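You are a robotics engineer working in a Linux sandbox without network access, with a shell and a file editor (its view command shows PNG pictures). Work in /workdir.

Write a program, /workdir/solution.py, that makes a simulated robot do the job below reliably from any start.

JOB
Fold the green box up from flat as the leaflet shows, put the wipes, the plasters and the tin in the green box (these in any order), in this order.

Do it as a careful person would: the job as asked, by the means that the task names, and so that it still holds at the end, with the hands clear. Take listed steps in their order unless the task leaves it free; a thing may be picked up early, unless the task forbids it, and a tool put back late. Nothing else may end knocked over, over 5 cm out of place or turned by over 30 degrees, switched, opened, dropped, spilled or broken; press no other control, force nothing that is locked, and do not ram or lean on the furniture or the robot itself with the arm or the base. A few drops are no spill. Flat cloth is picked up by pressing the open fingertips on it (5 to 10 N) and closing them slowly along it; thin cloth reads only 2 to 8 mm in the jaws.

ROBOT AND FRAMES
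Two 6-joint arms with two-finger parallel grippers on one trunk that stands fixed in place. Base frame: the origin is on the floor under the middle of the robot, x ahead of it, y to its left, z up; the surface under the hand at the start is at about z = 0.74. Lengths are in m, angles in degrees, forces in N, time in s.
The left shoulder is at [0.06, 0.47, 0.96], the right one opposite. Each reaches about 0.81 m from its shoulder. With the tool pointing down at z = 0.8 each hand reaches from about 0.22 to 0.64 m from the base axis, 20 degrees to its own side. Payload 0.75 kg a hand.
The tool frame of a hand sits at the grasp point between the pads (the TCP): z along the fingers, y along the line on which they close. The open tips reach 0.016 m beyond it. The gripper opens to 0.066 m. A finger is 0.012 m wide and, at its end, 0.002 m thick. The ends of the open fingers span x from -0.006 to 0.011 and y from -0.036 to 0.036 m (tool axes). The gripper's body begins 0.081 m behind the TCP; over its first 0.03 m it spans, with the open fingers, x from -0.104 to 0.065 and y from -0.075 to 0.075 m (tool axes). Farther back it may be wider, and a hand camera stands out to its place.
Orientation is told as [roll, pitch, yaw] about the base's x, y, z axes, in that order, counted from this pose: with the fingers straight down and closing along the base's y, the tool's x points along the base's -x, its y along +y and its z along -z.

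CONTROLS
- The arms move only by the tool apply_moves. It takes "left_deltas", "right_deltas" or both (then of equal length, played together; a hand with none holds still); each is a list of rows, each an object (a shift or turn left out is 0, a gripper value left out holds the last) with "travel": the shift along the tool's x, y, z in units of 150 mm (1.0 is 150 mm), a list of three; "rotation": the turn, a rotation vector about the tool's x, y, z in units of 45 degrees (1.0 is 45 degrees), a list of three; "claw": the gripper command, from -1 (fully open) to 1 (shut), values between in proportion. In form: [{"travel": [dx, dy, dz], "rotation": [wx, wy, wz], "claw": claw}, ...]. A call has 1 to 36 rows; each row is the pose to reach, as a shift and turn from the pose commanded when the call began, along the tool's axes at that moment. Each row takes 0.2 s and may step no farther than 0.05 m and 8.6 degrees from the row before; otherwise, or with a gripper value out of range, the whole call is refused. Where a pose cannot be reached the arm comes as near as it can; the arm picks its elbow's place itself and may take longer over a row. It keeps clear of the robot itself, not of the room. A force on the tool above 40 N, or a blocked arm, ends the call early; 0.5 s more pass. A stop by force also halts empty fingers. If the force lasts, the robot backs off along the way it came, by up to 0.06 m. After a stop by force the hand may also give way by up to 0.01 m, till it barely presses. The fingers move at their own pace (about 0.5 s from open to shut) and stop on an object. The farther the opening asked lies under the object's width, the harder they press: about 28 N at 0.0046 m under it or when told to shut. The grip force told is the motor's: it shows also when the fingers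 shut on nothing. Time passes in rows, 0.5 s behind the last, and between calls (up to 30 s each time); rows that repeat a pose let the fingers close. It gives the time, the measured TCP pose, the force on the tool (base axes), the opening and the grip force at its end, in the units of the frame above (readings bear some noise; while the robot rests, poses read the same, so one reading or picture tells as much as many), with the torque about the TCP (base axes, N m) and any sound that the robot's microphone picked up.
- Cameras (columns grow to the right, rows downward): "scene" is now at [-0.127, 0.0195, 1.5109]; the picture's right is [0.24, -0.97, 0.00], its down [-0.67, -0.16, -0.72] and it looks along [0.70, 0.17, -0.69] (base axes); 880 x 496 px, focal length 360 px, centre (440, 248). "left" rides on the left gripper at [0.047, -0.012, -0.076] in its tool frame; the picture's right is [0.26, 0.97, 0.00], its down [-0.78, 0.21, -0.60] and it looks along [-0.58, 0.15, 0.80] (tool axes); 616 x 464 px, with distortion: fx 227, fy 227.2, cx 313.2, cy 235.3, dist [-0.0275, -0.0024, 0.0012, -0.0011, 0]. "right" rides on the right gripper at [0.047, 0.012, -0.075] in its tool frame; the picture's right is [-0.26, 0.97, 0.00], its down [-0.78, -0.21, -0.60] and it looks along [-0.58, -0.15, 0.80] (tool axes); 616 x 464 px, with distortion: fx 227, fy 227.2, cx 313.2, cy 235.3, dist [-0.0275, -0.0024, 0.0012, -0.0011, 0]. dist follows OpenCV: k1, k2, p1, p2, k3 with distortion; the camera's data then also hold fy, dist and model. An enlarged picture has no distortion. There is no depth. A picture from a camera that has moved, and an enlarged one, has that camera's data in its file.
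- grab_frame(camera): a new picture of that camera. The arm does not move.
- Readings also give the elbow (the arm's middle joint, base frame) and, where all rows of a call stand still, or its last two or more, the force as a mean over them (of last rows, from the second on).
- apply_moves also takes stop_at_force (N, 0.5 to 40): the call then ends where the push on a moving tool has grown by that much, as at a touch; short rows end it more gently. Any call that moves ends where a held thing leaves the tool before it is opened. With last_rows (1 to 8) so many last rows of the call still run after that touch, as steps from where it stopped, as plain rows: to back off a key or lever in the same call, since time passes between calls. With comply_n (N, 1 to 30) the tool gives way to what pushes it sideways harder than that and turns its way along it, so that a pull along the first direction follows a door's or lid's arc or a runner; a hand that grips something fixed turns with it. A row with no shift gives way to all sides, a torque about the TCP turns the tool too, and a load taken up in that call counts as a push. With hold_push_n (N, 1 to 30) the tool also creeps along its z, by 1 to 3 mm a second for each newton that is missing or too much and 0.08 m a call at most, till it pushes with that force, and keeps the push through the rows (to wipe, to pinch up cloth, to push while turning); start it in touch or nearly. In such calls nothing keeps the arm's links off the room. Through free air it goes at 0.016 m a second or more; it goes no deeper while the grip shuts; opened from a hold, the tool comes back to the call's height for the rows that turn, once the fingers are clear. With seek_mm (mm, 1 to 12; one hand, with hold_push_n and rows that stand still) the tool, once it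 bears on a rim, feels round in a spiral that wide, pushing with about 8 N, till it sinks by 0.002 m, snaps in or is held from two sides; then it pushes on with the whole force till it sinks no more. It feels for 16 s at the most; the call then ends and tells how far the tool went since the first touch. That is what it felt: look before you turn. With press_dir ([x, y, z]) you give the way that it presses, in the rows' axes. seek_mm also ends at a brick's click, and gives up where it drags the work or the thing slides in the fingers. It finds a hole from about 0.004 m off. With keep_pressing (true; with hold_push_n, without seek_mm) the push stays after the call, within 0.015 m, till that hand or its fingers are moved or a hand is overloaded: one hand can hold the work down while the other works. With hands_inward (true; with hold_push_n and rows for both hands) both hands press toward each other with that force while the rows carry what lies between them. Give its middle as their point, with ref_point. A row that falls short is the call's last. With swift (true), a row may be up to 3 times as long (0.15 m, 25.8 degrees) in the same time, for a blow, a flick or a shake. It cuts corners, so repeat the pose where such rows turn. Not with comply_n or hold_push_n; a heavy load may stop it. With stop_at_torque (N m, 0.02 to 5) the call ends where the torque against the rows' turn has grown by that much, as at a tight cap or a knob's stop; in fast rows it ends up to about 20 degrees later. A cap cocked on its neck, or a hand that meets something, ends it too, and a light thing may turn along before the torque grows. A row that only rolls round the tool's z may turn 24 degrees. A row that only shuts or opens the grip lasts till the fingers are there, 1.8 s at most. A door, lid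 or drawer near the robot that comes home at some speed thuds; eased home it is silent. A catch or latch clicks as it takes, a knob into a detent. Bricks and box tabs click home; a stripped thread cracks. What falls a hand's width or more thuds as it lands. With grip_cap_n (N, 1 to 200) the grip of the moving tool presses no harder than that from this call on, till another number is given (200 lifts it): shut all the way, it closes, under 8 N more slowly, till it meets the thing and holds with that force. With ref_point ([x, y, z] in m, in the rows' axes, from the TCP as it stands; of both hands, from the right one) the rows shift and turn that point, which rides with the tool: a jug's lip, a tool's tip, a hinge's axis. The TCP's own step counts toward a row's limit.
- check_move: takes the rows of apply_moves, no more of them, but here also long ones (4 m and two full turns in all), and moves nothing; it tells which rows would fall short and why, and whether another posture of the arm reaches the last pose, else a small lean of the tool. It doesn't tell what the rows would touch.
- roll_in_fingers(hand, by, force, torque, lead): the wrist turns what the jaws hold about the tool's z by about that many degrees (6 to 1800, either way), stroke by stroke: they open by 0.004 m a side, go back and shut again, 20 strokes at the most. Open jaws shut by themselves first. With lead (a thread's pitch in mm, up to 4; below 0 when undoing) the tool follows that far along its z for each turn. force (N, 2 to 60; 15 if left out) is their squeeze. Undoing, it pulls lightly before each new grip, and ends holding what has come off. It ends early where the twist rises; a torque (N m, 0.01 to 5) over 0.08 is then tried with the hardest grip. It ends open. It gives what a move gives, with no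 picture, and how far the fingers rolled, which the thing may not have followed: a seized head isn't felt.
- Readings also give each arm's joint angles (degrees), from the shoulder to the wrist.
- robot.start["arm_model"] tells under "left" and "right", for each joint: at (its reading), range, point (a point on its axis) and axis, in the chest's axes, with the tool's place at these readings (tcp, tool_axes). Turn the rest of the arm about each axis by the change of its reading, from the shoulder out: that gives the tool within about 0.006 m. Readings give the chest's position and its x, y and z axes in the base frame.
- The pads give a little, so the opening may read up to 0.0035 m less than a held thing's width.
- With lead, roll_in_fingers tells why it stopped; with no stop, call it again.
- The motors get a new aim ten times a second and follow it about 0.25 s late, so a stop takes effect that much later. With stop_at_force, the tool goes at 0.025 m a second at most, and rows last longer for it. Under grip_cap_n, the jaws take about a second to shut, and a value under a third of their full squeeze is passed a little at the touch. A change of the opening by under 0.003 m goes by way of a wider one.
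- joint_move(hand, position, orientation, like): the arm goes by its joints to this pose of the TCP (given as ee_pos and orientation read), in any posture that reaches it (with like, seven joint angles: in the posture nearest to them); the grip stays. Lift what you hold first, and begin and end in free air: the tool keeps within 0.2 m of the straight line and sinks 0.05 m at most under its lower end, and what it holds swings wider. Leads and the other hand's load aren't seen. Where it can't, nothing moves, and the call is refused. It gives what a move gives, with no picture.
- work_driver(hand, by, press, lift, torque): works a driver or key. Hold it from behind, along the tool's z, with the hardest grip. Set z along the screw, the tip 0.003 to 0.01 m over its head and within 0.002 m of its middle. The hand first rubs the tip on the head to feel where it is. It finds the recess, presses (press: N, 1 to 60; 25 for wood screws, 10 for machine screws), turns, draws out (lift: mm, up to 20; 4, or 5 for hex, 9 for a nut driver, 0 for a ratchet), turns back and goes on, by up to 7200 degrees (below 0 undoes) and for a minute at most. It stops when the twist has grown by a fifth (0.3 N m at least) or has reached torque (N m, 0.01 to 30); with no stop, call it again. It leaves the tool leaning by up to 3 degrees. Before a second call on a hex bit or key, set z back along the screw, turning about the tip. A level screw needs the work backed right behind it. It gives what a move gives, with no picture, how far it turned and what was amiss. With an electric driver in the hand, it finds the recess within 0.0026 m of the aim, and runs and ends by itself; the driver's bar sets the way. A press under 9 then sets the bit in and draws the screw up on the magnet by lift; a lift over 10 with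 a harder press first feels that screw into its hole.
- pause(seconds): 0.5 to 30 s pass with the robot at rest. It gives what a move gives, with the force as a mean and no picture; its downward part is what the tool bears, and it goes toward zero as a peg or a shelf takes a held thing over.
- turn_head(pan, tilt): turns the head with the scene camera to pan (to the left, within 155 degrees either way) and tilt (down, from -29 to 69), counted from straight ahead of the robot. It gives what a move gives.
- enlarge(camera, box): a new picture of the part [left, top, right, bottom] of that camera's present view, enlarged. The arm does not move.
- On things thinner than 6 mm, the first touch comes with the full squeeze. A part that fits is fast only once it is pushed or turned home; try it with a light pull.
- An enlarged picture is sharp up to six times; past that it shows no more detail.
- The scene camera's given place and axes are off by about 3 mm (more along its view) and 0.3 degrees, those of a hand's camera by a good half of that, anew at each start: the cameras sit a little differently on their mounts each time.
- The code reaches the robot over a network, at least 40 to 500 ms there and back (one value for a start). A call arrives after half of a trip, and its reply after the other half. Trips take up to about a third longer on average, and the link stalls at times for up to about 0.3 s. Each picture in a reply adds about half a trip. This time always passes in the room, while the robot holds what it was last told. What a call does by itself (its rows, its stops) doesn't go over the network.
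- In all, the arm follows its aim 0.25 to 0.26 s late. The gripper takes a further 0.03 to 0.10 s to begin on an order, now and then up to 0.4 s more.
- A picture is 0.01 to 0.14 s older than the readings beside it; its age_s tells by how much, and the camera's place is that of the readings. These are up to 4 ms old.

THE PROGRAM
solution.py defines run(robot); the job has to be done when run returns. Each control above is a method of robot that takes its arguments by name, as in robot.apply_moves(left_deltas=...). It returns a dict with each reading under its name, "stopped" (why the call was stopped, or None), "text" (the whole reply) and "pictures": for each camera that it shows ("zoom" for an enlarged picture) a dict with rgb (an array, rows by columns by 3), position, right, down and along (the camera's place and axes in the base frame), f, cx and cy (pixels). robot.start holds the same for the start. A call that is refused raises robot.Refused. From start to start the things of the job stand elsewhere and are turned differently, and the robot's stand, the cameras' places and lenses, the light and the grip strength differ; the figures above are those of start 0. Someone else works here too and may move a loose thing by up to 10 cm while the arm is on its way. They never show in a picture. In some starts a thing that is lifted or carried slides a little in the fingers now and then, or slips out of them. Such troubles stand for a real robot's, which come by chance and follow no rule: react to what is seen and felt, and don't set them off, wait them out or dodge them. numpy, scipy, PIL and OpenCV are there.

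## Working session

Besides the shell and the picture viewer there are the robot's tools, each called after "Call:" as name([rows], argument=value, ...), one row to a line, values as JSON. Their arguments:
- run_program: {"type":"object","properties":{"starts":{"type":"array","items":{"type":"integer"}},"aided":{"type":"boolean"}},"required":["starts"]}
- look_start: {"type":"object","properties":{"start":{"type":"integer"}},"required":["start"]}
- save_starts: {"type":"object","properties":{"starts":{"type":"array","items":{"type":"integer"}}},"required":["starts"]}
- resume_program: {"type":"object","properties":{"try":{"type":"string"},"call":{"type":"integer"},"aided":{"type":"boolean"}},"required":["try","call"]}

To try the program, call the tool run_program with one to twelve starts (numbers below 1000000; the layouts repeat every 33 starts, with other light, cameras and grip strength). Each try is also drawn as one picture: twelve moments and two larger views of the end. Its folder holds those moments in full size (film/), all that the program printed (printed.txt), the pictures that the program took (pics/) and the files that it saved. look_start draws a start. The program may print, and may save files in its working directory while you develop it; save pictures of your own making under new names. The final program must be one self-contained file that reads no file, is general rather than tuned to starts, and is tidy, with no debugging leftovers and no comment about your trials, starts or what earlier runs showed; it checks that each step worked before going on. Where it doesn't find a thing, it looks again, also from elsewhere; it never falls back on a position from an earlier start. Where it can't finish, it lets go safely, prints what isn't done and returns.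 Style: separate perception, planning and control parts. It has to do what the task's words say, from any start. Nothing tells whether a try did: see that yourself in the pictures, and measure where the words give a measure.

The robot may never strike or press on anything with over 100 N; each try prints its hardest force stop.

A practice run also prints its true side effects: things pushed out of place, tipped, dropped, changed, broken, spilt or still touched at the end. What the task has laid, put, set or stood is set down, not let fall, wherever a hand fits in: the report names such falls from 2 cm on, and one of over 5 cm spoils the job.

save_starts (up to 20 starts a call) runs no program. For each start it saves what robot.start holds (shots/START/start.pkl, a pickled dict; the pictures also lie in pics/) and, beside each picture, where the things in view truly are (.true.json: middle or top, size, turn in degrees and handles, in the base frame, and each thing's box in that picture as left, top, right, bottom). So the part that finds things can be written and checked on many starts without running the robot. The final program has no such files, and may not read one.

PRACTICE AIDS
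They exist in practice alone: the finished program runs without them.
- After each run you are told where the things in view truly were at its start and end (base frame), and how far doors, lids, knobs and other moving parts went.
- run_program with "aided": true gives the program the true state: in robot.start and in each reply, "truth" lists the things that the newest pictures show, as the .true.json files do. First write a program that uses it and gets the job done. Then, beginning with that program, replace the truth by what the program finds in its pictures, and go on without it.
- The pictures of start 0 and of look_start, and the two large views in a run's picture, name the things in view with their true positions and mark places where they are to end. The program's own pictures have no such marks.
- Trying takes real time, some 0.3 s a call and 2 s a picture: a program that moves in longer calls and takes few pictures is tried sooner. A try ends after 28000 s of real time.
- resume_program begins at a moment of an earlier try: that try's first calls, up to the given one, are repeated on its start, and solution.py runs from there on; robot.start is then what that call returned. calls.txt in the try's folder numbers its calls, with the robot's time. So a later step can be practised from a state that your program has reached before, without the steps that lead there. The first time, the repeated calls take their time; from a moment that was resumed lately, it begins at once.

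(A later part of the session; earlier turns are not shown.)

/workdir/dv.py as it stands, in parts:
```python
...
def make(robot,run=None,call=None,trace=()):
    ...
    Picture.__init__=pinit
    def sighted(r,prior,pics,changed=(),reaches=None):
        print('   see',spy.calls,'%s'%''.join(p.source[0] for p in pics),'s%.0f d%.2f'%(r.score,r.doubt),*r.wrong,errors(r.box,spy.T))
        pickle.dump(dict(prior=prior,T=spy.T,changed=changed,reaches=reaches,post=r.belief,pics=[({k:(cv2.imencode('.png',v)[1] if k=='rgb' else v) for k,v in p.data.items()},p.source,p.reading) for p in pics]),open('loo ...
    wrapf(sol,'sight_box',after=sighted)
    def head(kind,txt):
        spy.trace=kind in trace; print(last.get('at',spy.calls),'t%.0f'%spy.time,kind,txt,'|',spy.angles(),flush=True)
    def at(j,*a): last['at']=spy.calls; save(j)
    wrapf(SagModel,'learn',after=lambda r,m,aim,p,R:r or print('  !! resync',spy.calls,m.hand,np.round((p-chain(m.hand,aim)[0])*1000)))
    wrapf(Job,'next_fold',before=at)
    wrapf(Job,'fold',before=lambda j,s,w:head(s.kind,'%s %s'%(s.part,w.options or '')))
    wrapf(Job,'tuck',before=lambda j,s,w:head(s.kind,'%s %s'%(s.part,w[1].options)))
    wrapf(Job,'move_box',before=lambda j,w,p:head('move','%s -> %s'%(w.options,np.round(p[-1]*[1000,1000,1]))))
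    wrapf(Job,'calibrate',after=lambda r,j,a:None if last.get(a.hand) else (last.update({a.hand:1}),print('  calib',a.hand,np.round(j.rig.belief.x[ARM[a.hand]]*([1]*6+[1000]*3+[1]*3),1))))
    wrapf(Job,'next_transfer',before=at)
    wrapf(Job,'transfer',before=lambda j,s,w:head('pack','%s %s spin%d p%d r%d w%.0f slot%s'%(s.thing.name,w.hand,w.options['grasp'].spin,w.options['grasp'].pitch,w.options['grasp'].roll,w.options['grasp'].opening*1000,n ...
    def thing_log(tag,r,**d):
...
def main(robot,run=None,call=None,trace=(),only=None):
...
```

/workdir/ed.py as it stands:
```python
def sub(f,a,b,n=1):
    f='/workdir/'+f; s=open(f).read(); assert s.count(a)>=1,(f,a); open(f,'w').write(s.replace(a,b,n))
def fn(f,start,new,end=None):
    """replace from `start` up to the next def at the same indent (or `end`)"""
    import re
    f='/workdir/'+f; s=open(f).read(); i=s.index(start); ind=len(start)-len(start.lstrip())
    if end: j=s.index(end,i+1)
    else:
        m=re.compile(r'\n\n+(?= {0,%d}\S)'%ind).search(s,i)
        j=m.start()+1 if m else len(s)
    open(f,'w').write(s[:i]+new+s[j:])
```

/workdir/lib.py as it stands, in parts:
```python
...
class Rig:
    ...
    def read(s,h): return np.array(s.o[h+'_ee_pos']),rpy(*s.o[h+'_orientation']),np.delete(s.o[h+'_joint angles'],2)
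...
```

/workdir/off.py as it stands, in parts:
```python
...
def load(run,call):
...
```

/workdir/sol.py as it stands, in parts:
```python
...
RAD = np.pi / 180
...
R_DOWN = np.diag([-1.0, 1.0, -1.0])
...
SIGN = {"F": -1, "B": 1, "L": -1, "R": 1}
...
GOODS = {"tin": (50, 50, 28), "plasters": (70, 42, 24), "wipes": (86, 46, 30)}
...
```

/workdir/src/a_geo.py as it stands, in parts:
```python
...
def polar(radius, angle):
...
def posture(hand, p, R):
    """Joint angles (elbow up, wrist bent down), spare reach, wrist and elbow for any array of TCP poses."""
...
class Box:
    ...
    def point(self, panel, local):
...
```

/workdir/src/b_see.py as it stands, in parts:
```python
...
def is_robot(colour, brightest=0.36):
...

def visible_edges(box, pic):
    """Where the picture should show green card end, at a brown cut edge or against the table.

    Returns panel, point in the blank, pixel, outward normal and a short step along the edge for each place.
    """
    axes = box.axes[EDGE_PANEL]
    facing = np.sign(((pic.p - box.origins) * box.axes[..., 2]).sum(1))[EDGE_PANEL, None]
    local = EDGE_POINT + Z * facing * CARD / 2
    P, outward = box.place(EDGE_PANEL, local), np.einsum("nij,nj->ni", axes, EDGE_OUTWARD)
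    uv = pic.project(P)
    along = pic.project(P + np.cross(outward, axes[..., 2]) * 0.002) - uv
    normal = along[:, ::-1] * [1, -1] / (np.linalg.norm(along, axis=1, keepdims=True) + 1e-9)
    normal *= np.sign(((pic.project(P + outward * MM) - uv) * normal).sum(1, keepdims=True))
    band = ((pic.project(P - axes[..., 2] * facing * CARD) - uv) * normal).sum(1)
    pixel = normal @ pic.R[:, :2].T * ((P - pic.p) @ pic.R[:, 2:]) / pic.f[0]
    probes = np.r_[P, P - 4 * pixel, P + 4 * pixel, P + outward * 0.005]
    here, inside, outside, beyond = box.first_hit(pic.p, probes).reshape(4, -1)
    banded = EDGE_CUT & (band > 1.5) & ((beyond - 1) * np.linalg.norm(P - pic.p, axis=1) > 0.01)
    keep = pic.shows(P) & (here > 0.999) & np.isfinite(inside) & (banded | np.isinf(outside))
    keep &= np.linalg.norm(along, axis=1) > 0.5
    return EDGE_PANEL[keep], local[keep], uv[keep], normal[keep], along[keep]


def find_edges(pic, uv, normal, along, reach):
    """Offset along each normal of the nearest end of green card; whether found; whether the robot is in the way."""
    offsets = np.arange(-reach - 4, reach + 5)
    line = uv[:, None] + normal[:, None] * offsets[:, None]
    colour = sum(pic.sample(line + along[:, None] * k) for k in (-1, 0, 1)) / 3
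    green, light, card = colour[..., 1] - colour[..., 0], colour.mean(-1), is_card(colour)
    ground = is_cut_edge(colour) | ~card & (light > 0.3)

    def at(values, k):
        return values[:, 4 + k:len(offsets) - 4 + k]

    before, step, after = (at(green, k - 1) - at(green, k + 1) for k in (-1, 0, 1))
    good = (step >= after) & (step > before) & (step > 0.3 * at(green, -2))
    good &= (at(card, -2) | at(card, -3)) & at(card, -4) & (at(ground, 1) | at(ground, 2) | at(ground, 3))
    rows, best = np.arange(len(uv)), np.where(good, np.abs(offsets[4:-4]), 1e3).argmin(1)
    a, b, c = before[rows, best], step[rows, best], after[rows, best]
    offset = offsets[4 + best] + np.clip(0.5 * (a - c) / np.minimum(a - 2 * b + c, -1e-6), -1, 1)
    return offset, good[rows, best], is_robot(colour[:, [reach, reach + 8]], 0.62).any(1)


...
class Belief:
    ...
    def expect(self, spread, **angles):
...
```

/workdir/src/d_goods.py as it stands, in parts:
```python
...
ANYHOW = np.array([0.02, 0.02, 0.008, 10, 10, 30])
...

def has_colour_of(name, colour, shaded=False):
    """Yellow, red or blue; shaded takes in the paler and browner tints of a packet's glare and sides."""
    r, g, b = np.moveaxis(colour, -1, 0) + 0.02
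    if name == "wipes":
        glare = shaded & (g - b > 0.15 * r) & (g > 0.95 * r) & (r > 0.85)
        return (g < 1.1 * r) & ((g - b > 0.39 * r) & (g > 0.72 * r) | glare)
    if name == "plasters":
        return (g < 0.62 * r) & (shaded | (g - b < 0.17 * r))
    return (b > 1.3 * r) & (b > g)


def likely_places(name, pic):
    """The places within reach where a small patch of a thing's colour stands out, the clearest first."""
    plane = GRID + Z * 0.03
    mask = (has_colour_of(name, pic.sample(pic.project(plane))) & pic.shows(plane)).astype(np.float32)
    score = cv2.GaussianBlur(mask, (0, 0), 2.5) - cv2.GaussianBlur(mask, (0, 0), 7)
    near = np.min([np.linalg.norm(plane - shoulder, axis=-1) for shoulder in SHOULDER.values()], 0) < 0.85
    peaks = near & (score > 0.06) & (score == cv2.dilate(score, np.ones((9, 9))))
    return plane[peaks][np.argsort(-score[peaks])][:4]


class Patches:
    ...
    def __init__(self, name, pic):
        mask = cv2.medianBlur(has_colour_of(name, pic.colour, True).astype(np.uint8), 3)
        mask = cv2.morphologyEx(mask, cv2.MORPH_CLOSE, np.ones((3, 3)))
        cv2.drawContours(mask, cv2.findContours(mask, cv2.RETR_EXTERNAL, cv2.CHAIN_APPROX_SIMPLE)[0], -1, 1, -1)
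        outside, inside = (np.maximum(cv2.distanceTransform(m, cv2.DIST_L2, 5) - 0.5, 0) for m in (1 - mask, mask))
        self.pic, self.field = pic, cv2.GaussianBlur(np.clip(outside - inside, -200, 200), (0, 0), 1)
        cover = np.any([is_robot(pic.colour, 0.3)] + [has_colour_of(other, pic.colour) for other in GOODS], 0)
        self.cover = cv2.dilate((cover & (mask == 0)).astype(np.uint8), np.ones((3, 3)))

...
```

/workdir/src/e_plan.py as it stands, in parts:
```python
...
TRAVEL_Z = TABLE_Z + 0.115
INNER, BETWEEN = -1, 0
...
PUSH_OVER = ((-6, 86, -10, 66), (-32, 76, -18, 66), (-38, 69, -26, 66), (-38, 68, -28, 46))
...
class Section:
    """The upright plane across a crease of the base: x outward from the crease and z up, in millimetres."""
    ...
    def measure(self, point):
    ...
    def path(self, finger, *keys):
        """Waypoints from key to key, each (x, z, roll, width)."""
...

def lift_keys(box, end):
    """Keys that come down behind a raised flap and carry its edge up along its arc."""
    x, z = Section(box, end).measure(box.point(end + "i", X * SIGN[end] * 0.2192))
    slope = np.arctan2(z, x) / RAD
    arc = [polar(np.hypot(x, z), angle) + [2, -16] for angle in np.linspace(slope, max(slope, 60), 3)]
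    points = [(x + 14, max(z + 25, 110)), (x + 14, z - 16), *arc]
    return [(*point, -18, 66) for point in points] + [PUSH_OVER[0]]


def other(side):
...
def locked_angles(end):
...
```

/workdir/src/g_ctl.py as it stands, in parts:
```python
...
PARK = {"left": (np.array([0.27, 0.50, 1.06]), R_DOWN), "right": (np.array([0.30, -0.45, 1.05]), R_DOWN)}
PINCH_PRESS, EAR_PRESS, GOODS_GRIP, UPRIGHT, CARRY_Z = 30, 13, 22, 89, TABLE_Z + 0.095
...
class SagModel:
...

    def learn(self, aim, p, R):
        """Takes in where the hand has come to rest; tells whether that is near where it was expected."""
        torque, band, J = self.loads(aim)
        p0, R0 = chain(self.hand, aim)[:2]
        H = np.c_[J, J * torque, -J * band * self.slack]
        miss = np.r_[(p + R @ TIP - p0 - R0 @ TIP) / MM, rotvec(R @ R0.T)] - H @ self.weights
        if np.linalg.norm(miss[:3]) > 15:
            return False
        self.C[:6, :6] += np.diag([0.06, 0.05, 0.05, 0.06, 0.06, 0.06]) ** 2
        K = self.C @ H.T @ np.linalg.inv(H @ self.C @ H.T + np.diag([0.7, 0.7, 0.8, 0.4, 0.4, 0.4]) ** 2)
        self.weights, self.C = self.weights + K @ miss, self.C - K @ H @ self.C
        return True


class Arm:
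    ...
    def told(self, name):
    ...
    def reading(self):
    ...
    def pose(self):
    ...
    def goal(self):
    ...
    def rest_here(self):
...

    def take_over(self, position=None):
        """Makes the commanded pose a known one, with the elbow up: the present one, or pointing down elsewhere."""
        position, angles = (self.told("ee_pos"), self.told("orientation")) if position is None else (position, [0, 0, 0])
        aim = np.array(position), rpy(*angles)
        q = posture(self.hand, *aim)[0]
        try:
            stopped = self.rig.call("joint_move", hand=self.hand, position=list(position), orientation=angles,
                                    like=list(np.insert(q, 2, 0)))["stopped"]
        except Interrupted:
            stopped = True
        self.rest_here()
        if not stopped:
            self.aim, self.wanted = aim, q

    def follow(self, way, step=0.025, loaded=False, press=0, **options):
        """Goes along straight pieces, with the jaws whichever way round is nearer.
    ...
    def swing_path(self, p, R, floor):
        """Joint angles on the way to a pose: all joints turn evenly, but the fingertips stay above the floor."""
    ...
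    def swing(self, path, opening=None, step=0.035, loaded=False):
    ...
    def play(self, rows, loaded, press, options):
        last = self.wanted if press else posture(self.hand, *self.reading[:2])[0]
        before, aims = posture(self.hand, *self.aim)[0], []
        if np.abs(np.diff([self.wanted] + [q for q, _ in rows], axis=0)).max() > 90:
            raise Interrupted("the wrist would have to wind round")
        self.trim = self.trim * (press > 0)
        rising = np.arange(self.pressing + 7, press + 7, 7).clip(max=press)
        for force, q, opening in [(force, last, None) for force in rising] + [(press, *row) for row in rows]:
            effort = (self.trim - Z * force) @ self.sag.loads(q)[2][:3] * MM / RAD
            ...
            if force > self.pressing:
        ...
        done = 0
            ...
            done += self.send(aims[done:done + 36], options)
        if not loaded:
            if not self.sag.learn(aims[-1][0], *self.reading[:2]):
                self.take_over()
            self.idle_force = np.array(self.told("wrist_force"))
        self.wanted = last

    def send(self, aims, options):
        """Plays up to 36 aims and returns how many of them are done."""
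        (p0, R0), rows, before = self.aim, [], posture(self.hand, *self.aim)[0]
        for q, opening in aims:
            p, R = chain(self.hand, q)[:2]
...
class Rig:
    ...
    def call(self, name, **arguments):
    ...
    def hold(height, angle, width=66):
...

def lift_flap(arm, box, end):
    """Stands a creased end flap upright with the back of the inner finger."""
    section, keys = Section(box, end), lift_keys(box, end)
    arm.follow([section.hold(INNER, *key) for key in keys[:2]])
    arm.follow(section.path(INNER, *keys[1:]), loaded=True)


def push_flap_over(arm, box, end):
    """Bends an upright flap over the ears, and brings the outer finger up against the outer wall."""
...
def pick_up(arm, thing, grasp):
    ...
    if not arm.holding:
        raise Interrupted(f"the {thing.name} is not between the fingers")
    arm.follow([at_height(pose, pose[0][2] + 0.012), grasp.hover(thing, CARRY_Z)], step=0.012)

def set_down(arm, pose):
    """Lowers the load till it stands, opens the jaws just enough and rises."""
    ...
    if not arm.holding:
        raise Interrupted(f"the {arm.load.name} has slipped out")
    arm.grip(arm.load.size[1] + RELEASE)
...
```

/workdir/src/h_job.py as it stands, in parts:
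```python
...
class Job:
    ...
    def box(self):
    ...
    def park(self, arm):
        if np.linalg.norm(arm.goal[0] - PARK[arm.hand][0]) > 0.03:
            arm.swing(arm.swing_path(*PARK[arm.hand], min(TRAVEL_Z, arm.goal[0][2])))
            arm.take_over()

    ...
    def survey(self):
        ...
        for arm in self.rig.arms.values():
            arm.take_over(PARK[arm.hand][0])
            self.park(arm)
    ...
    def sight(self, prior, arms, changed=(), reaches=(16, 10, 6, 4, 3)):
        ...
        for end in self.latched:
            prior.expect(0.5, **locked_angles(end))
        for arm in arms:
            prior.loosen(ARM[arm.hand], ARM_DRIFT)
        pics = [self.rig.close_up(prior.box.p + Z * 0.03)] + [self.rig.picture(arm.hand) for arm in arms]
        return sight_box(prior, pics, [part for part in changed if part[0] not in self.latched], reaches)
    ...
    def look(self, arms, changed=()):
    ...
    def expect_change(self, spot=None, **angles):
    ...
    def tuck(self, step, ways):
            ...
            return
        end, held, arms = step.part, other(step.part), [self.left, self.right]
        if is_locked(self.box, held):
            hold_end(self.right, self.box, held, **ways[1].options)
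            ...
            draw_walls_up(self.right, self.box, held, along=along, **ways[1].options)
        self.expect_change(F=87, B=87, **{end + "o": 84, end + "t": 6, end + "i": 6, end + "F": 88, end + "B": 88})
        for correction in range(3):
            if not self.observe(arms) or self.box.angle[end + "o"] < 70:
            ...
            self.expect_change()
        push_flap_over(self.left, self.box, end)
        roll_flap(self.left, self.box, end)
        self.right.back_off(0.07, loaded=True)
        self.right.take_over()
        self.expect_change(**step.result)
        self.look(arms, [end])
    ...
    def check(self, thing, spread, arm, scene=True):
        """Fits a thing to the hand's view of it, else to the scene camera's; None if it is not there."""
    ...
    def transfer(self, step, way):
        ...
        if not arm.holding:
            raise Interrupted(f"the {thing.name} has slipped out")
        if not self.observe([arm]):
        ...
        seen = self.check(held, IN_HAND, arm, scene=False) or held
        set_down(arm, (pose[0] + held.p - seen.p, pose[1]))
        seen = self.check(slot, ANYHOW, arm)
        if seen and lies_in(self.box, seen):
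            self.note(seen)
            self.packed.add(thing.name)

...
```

```bash
cd /workdir; cat > e1.py <<'EOF'
from ed import *
g='src/g_ctl.py'
fn(g,'    def take_over(','''    def command(self, p, R):
        """Sets the commanded pose outright, with the elbow up; tells whether the arm went there."""
        angles = Rotation.from_matrix(R @ R_DOWN.T).as_euler("xyz", degrees=True)
        like = np.insert(posture(self.hand, p, R)[0], 2, 0)
        try:
            stopped = self.rig.call("joint_move", hand=self.hand, position=list(p), orientation=list(angles),
                                    like=list(like))["stopped"]
        except Interrupted:
            stopped = True
        self.aim = p, R
        if stopped:
            self.rest_here()
        return not stopped

    def take_over(self, pose=None):
        """Starts afresh from a known commanded pose: the present one, unless another is given."""
        if self.command(*(pose or self.reading[:2])):
            self.wanted, self.pressing = posture(self.hand, *self.aim)[0], 0
''')
sub(g,'''    def learn(self, aim, p, R):''','''    def learn(self, aim, p, R, within=15):''')
sub(g,'''np.linalg.norm(miss[:3]) > 15:''','''np.linalg.norm(miss[:3]) > within:''')
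sub(g,'''        if not loaded:
            if not self.sag.learn(aims[-1][0], *self.reading[:2]):
                self.take_over()
            self.idle_force = np.array(self.told("wrist_force"))
        self.wanted = last
''','''        self.wanted = last
        if not loaded:
            if not self.sag.learn(aims[-1][0], *self.reading[:2]) and self.command(*self.aim):
                self.sag.learn(aims[-1][0], *self.reading[:2], 40 if self.pose[0][2] > CARRY_Z else 15)
            self.idle_force = np.array(self.told("wrist_force"))
''')
fn(g,'def lift_flap(','''def lift_flap(arm, box, end):
    """Stands a creased end flap upright with the back of the inner finger, a curled one with the outer finger."""
    section, keys = Section(box, end), lift_keys(box, end)
    arm.follow([section.hold(INNER, *key) for key in keys[:2]])
    arm.follow(section.path(INNER, *keys[1:]), loaded=True)
''')
e='src/e_plan.py'
fn(e,'def lift_keys(','''def is_curled(box, end):
    return box.angle[end + "t"] + box.angle[end + "i"] > 85


def lift_keys(box, end):
    """Keys that come down behind a raised flap and carry it up along its arc."""
    if is_curled(box, end):
        arc = [polar(48, angle) + polar(66, 145) + [3, 0] for angle in np.linspace(box.angle[end + "o"] - 20, 70, 4)]
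        return [(*point, -35, 66) for point in [arc[0] + [0, 55], *arc]] + [PUSH_OVER[-1]]
    x, z = Section(box, end).measure(box.point(end + "i", X * SIGN[end] * 0.2192))
    slope = np.arctan2(z, x) / RAD
    arc = [polar(np.hypot(x, z), angle) + [2, -16] for angle in np.linspace(slope, max(slope, 60), 3)]
    points = [(x + 14, max(z + 25, 110)), (x + 14, z - 16), *arc]
    return [(*point, -18, 66) for point in points] + [PUSH_OVER[0]]
''')
h='src/h_job.py'
sub(h,'''            arm.swing(arm.swing_path(*PARK[arm.hand], min(TRAVEL_Z, arm.goal[0][2])))
            arm.take_over()''','''            arm.swing(arm.swing_path(*PARK[arm.hand], min(TRAVEL_Z, arm.goal[0][2])))
            arm.command(*arm.aim)''')
sub(h,"arm.take_over(PARK[arm.hand][0])","arm.take_over(PARK[arm.hand])")
sub(h,'''        self.right.take_over()
        self.expect_change(**step.result)''','''        self.right.command(*self.right.aim)
        self.expect_change(**step.result)''')
sub(h,'''        self.expect_change(F=87, B=87, **{end + "o": 84, end + "t": 6, end + "i": 6, end + "F": 88, end + "B": 88})
''','''        self.expect_change(F=87, B=87, **{end + "o": 84, end + "F": 88, end + "B": 88})
''')
sub(h,'''        end, held, arms = step.part, other(step.part), [self.left, self.right]
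''','''        end, held, arms, curled = step.part, other(step.part), [self.left, self.right], is_curled(self.box, step.part)
''')
sub(h,'''        push_flap_over(self.left, self.box, end)
        roll_flap''','''        if not curled:
            push_flap_over(self.left, self.box, end)
        roll_flap''')
sub(h,'''            prior.expect(0.5, **locked_angles(end))
''','''            prior.expect(0.5, **locked_angles(end))
        if len(self.latched) == 2:
            prior.expect(0.7, F=85.5, B=85.5)
''')
sub(h,'''        set_down(arm, (pose[0] + held.p - seen.p, pose[1]))
        seen = self.check(slot, ANYHOW, arm)
''','''        set_down(arm, (pose[0] + held.p - seen.p, pose[1]))
        self.expect_change()
        self.look([arm])
        seen = self.check(slot, ANYHOW, arm)
''')
sub(h,'f"the {thing.name} has slipped out"','f"{thing.name}: slipped out"')
sub(g,'f"the {thing.name} is not between the fingers"','f"{thing.name}: not between the fingers"')
sub(g,'f"the {arm.load.name} has slipped out"','f"{arm.load.name}: slipped out"')
b='src/b_see.py'
sub(b,'''    return offset, good[rows, best], is_robot(colour[:, [reach, reach + 8]], 0.62).any(1)
''','''    sides = colour[:, [reach, reach + 8]]
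    return offset, good[rows, best], (is_robot(sides, 0.62) | is_goods(sides)).any(1)
''')
sub(b,'''def visible_edges(''','''def has_colour_of(name, colour, shaded=False):
    """Yellow, red or blue; shaded takes in the paler and browner tints of a packet's glare and sides."""
    r, g, b = np.moveaxis(colour, -1, 0) + 0.02
    if name == "wipes":
        glare = shaded & (g - b > 0.15 * r) & (g > 0.95 * r) & (r > 0.85)
        return (g < 1.1 * r) & ((g - b > 0.39 * r) & (g > 0.72 * r) | glare)
    if name == "plasters":
        return (g < 0.62 * r) & (shaded | (g - b < 0.17 * r))
    return (b > 1.3 * r) & (b > g)


def is_goods(colour):
    return np.any([has_colour_of(name, colour) for name in GOODS], 0)


def visible_edges(''')
sub(b,"whether the robot is in the way","whether something is in the way")
d='src/d_goods.py'
s=open(d).read(); i=s.index('def has_colour_of'); j=s.index('def likely_places'); open(d,'w').write(s[:i]+s[j:])
sub(d,'''        cover = np.any([is_robot(pic.colour, 0.3)] + [has_colour_of(other, pic.colour) for other in GOODS], 0)
''','''        cover = is_robot(pic.colour, 0.3) | is_goods(pic.colour)
''')
sub('dv.py',"after=lambda r,m,aim,p,R:r or","after=lambda r,m,aim,p,R,*a:r or")
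EOF
python3 e1.py && python3 build.py && cat > stub.py <<'EOF'
import sys; sys.path.insert(0,'/workdir')
import dv,sol
def run(robot): dv.main(robot)
EOF
cp stub.py solution.py; python3 -c "import sol"; sed -n 325,365p src/e_plan.py
```

```text
        return [ways]


HAND_PARTS = np.array([(-93, 0, -131, 42), (57, -12, -99, 22), (0, 40, -86, 55), (0, -40, -86, 55), (0, 0, -169, 61),
                       (0, 36, -16, 30), (0, -36, -16, 30)]) * MM
LINK_RADIUS = 0.04
JOINT_LOW, JOINT_HIGH = np.array([[-175, -104, 2, -175, 6, -175], [175, 70, 178, 175, 126, 175]])
JOINT_WORTH = np.array([3, 3, 3, 3, 2, 5]) * MM
DECK_FRONT, LOW_TOP, TALL_TOP = 0.157, 0.785, 1.02
ENOUGH, WANTED = 0.010, 0.022


def read_map(field, P):
    cells = np.clip(np.round(cell_of(P)).astype(int), 0, np.array(field.shape) - 1)
    return field[cells[..., 0], cells[..., 1]]


def at_spots(spots, points):
    """Points given for a box at the origin, for the box at each spot (x, y, yaw); also the spots' turns."""
    turns = Rotation.from_rotvec(spots[:, 2:] * Z, degrees=True).as_matrix()
    return points @ turns.transpose(0, 2, 1) + spots[:, None] * [1, 1, 0], turns


class Planner:
    """Rates poses and places for the box by their margin: the least room to any limit, in metres."""

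    def __init__(self, rig, table):
        self.rig, self.table = rig, table

    def clearance(self, P, low_top=LOW_TOP):
        x, y, z = np.moveaxis(P, -1, 0)
        deck = gap(x - DECK_FRONT, np.abs(z - 0.796) - 0.026)
        posts = gap(np.hypot(x - 0.06, np.abs(y) - 0.47) - 0.087, np.abs(z - 0.853) - 0.033)
        low, tall = gap(read_map(self.table.to_low, P), z - low_top), gap(read_map(self.table.to_tall, P), z - TALL_TOP)
        return np.minimum(np.minimum(deck, posts), np.minimum(low, tall))

    def pose_margin(self, hand, p, R, parts=HAND_PARTS):
        """Margin of a run of poses (the last array axis but the poses' own), and points on the arm's links."""
        q, spare, wrist, elbow = self.rig.belief.as_read(hand, p - R @ TIP, R)
        joints = (np.minimum(q - JOINT_LOW, JOINT_HIGH - q) * JOINT_WORTH).min(-1)
        room = self.clearance(p[..., None, :] + parts[:, :3] @ np.swapaxes(R, -1, -2)) - parts[:, 3]
```

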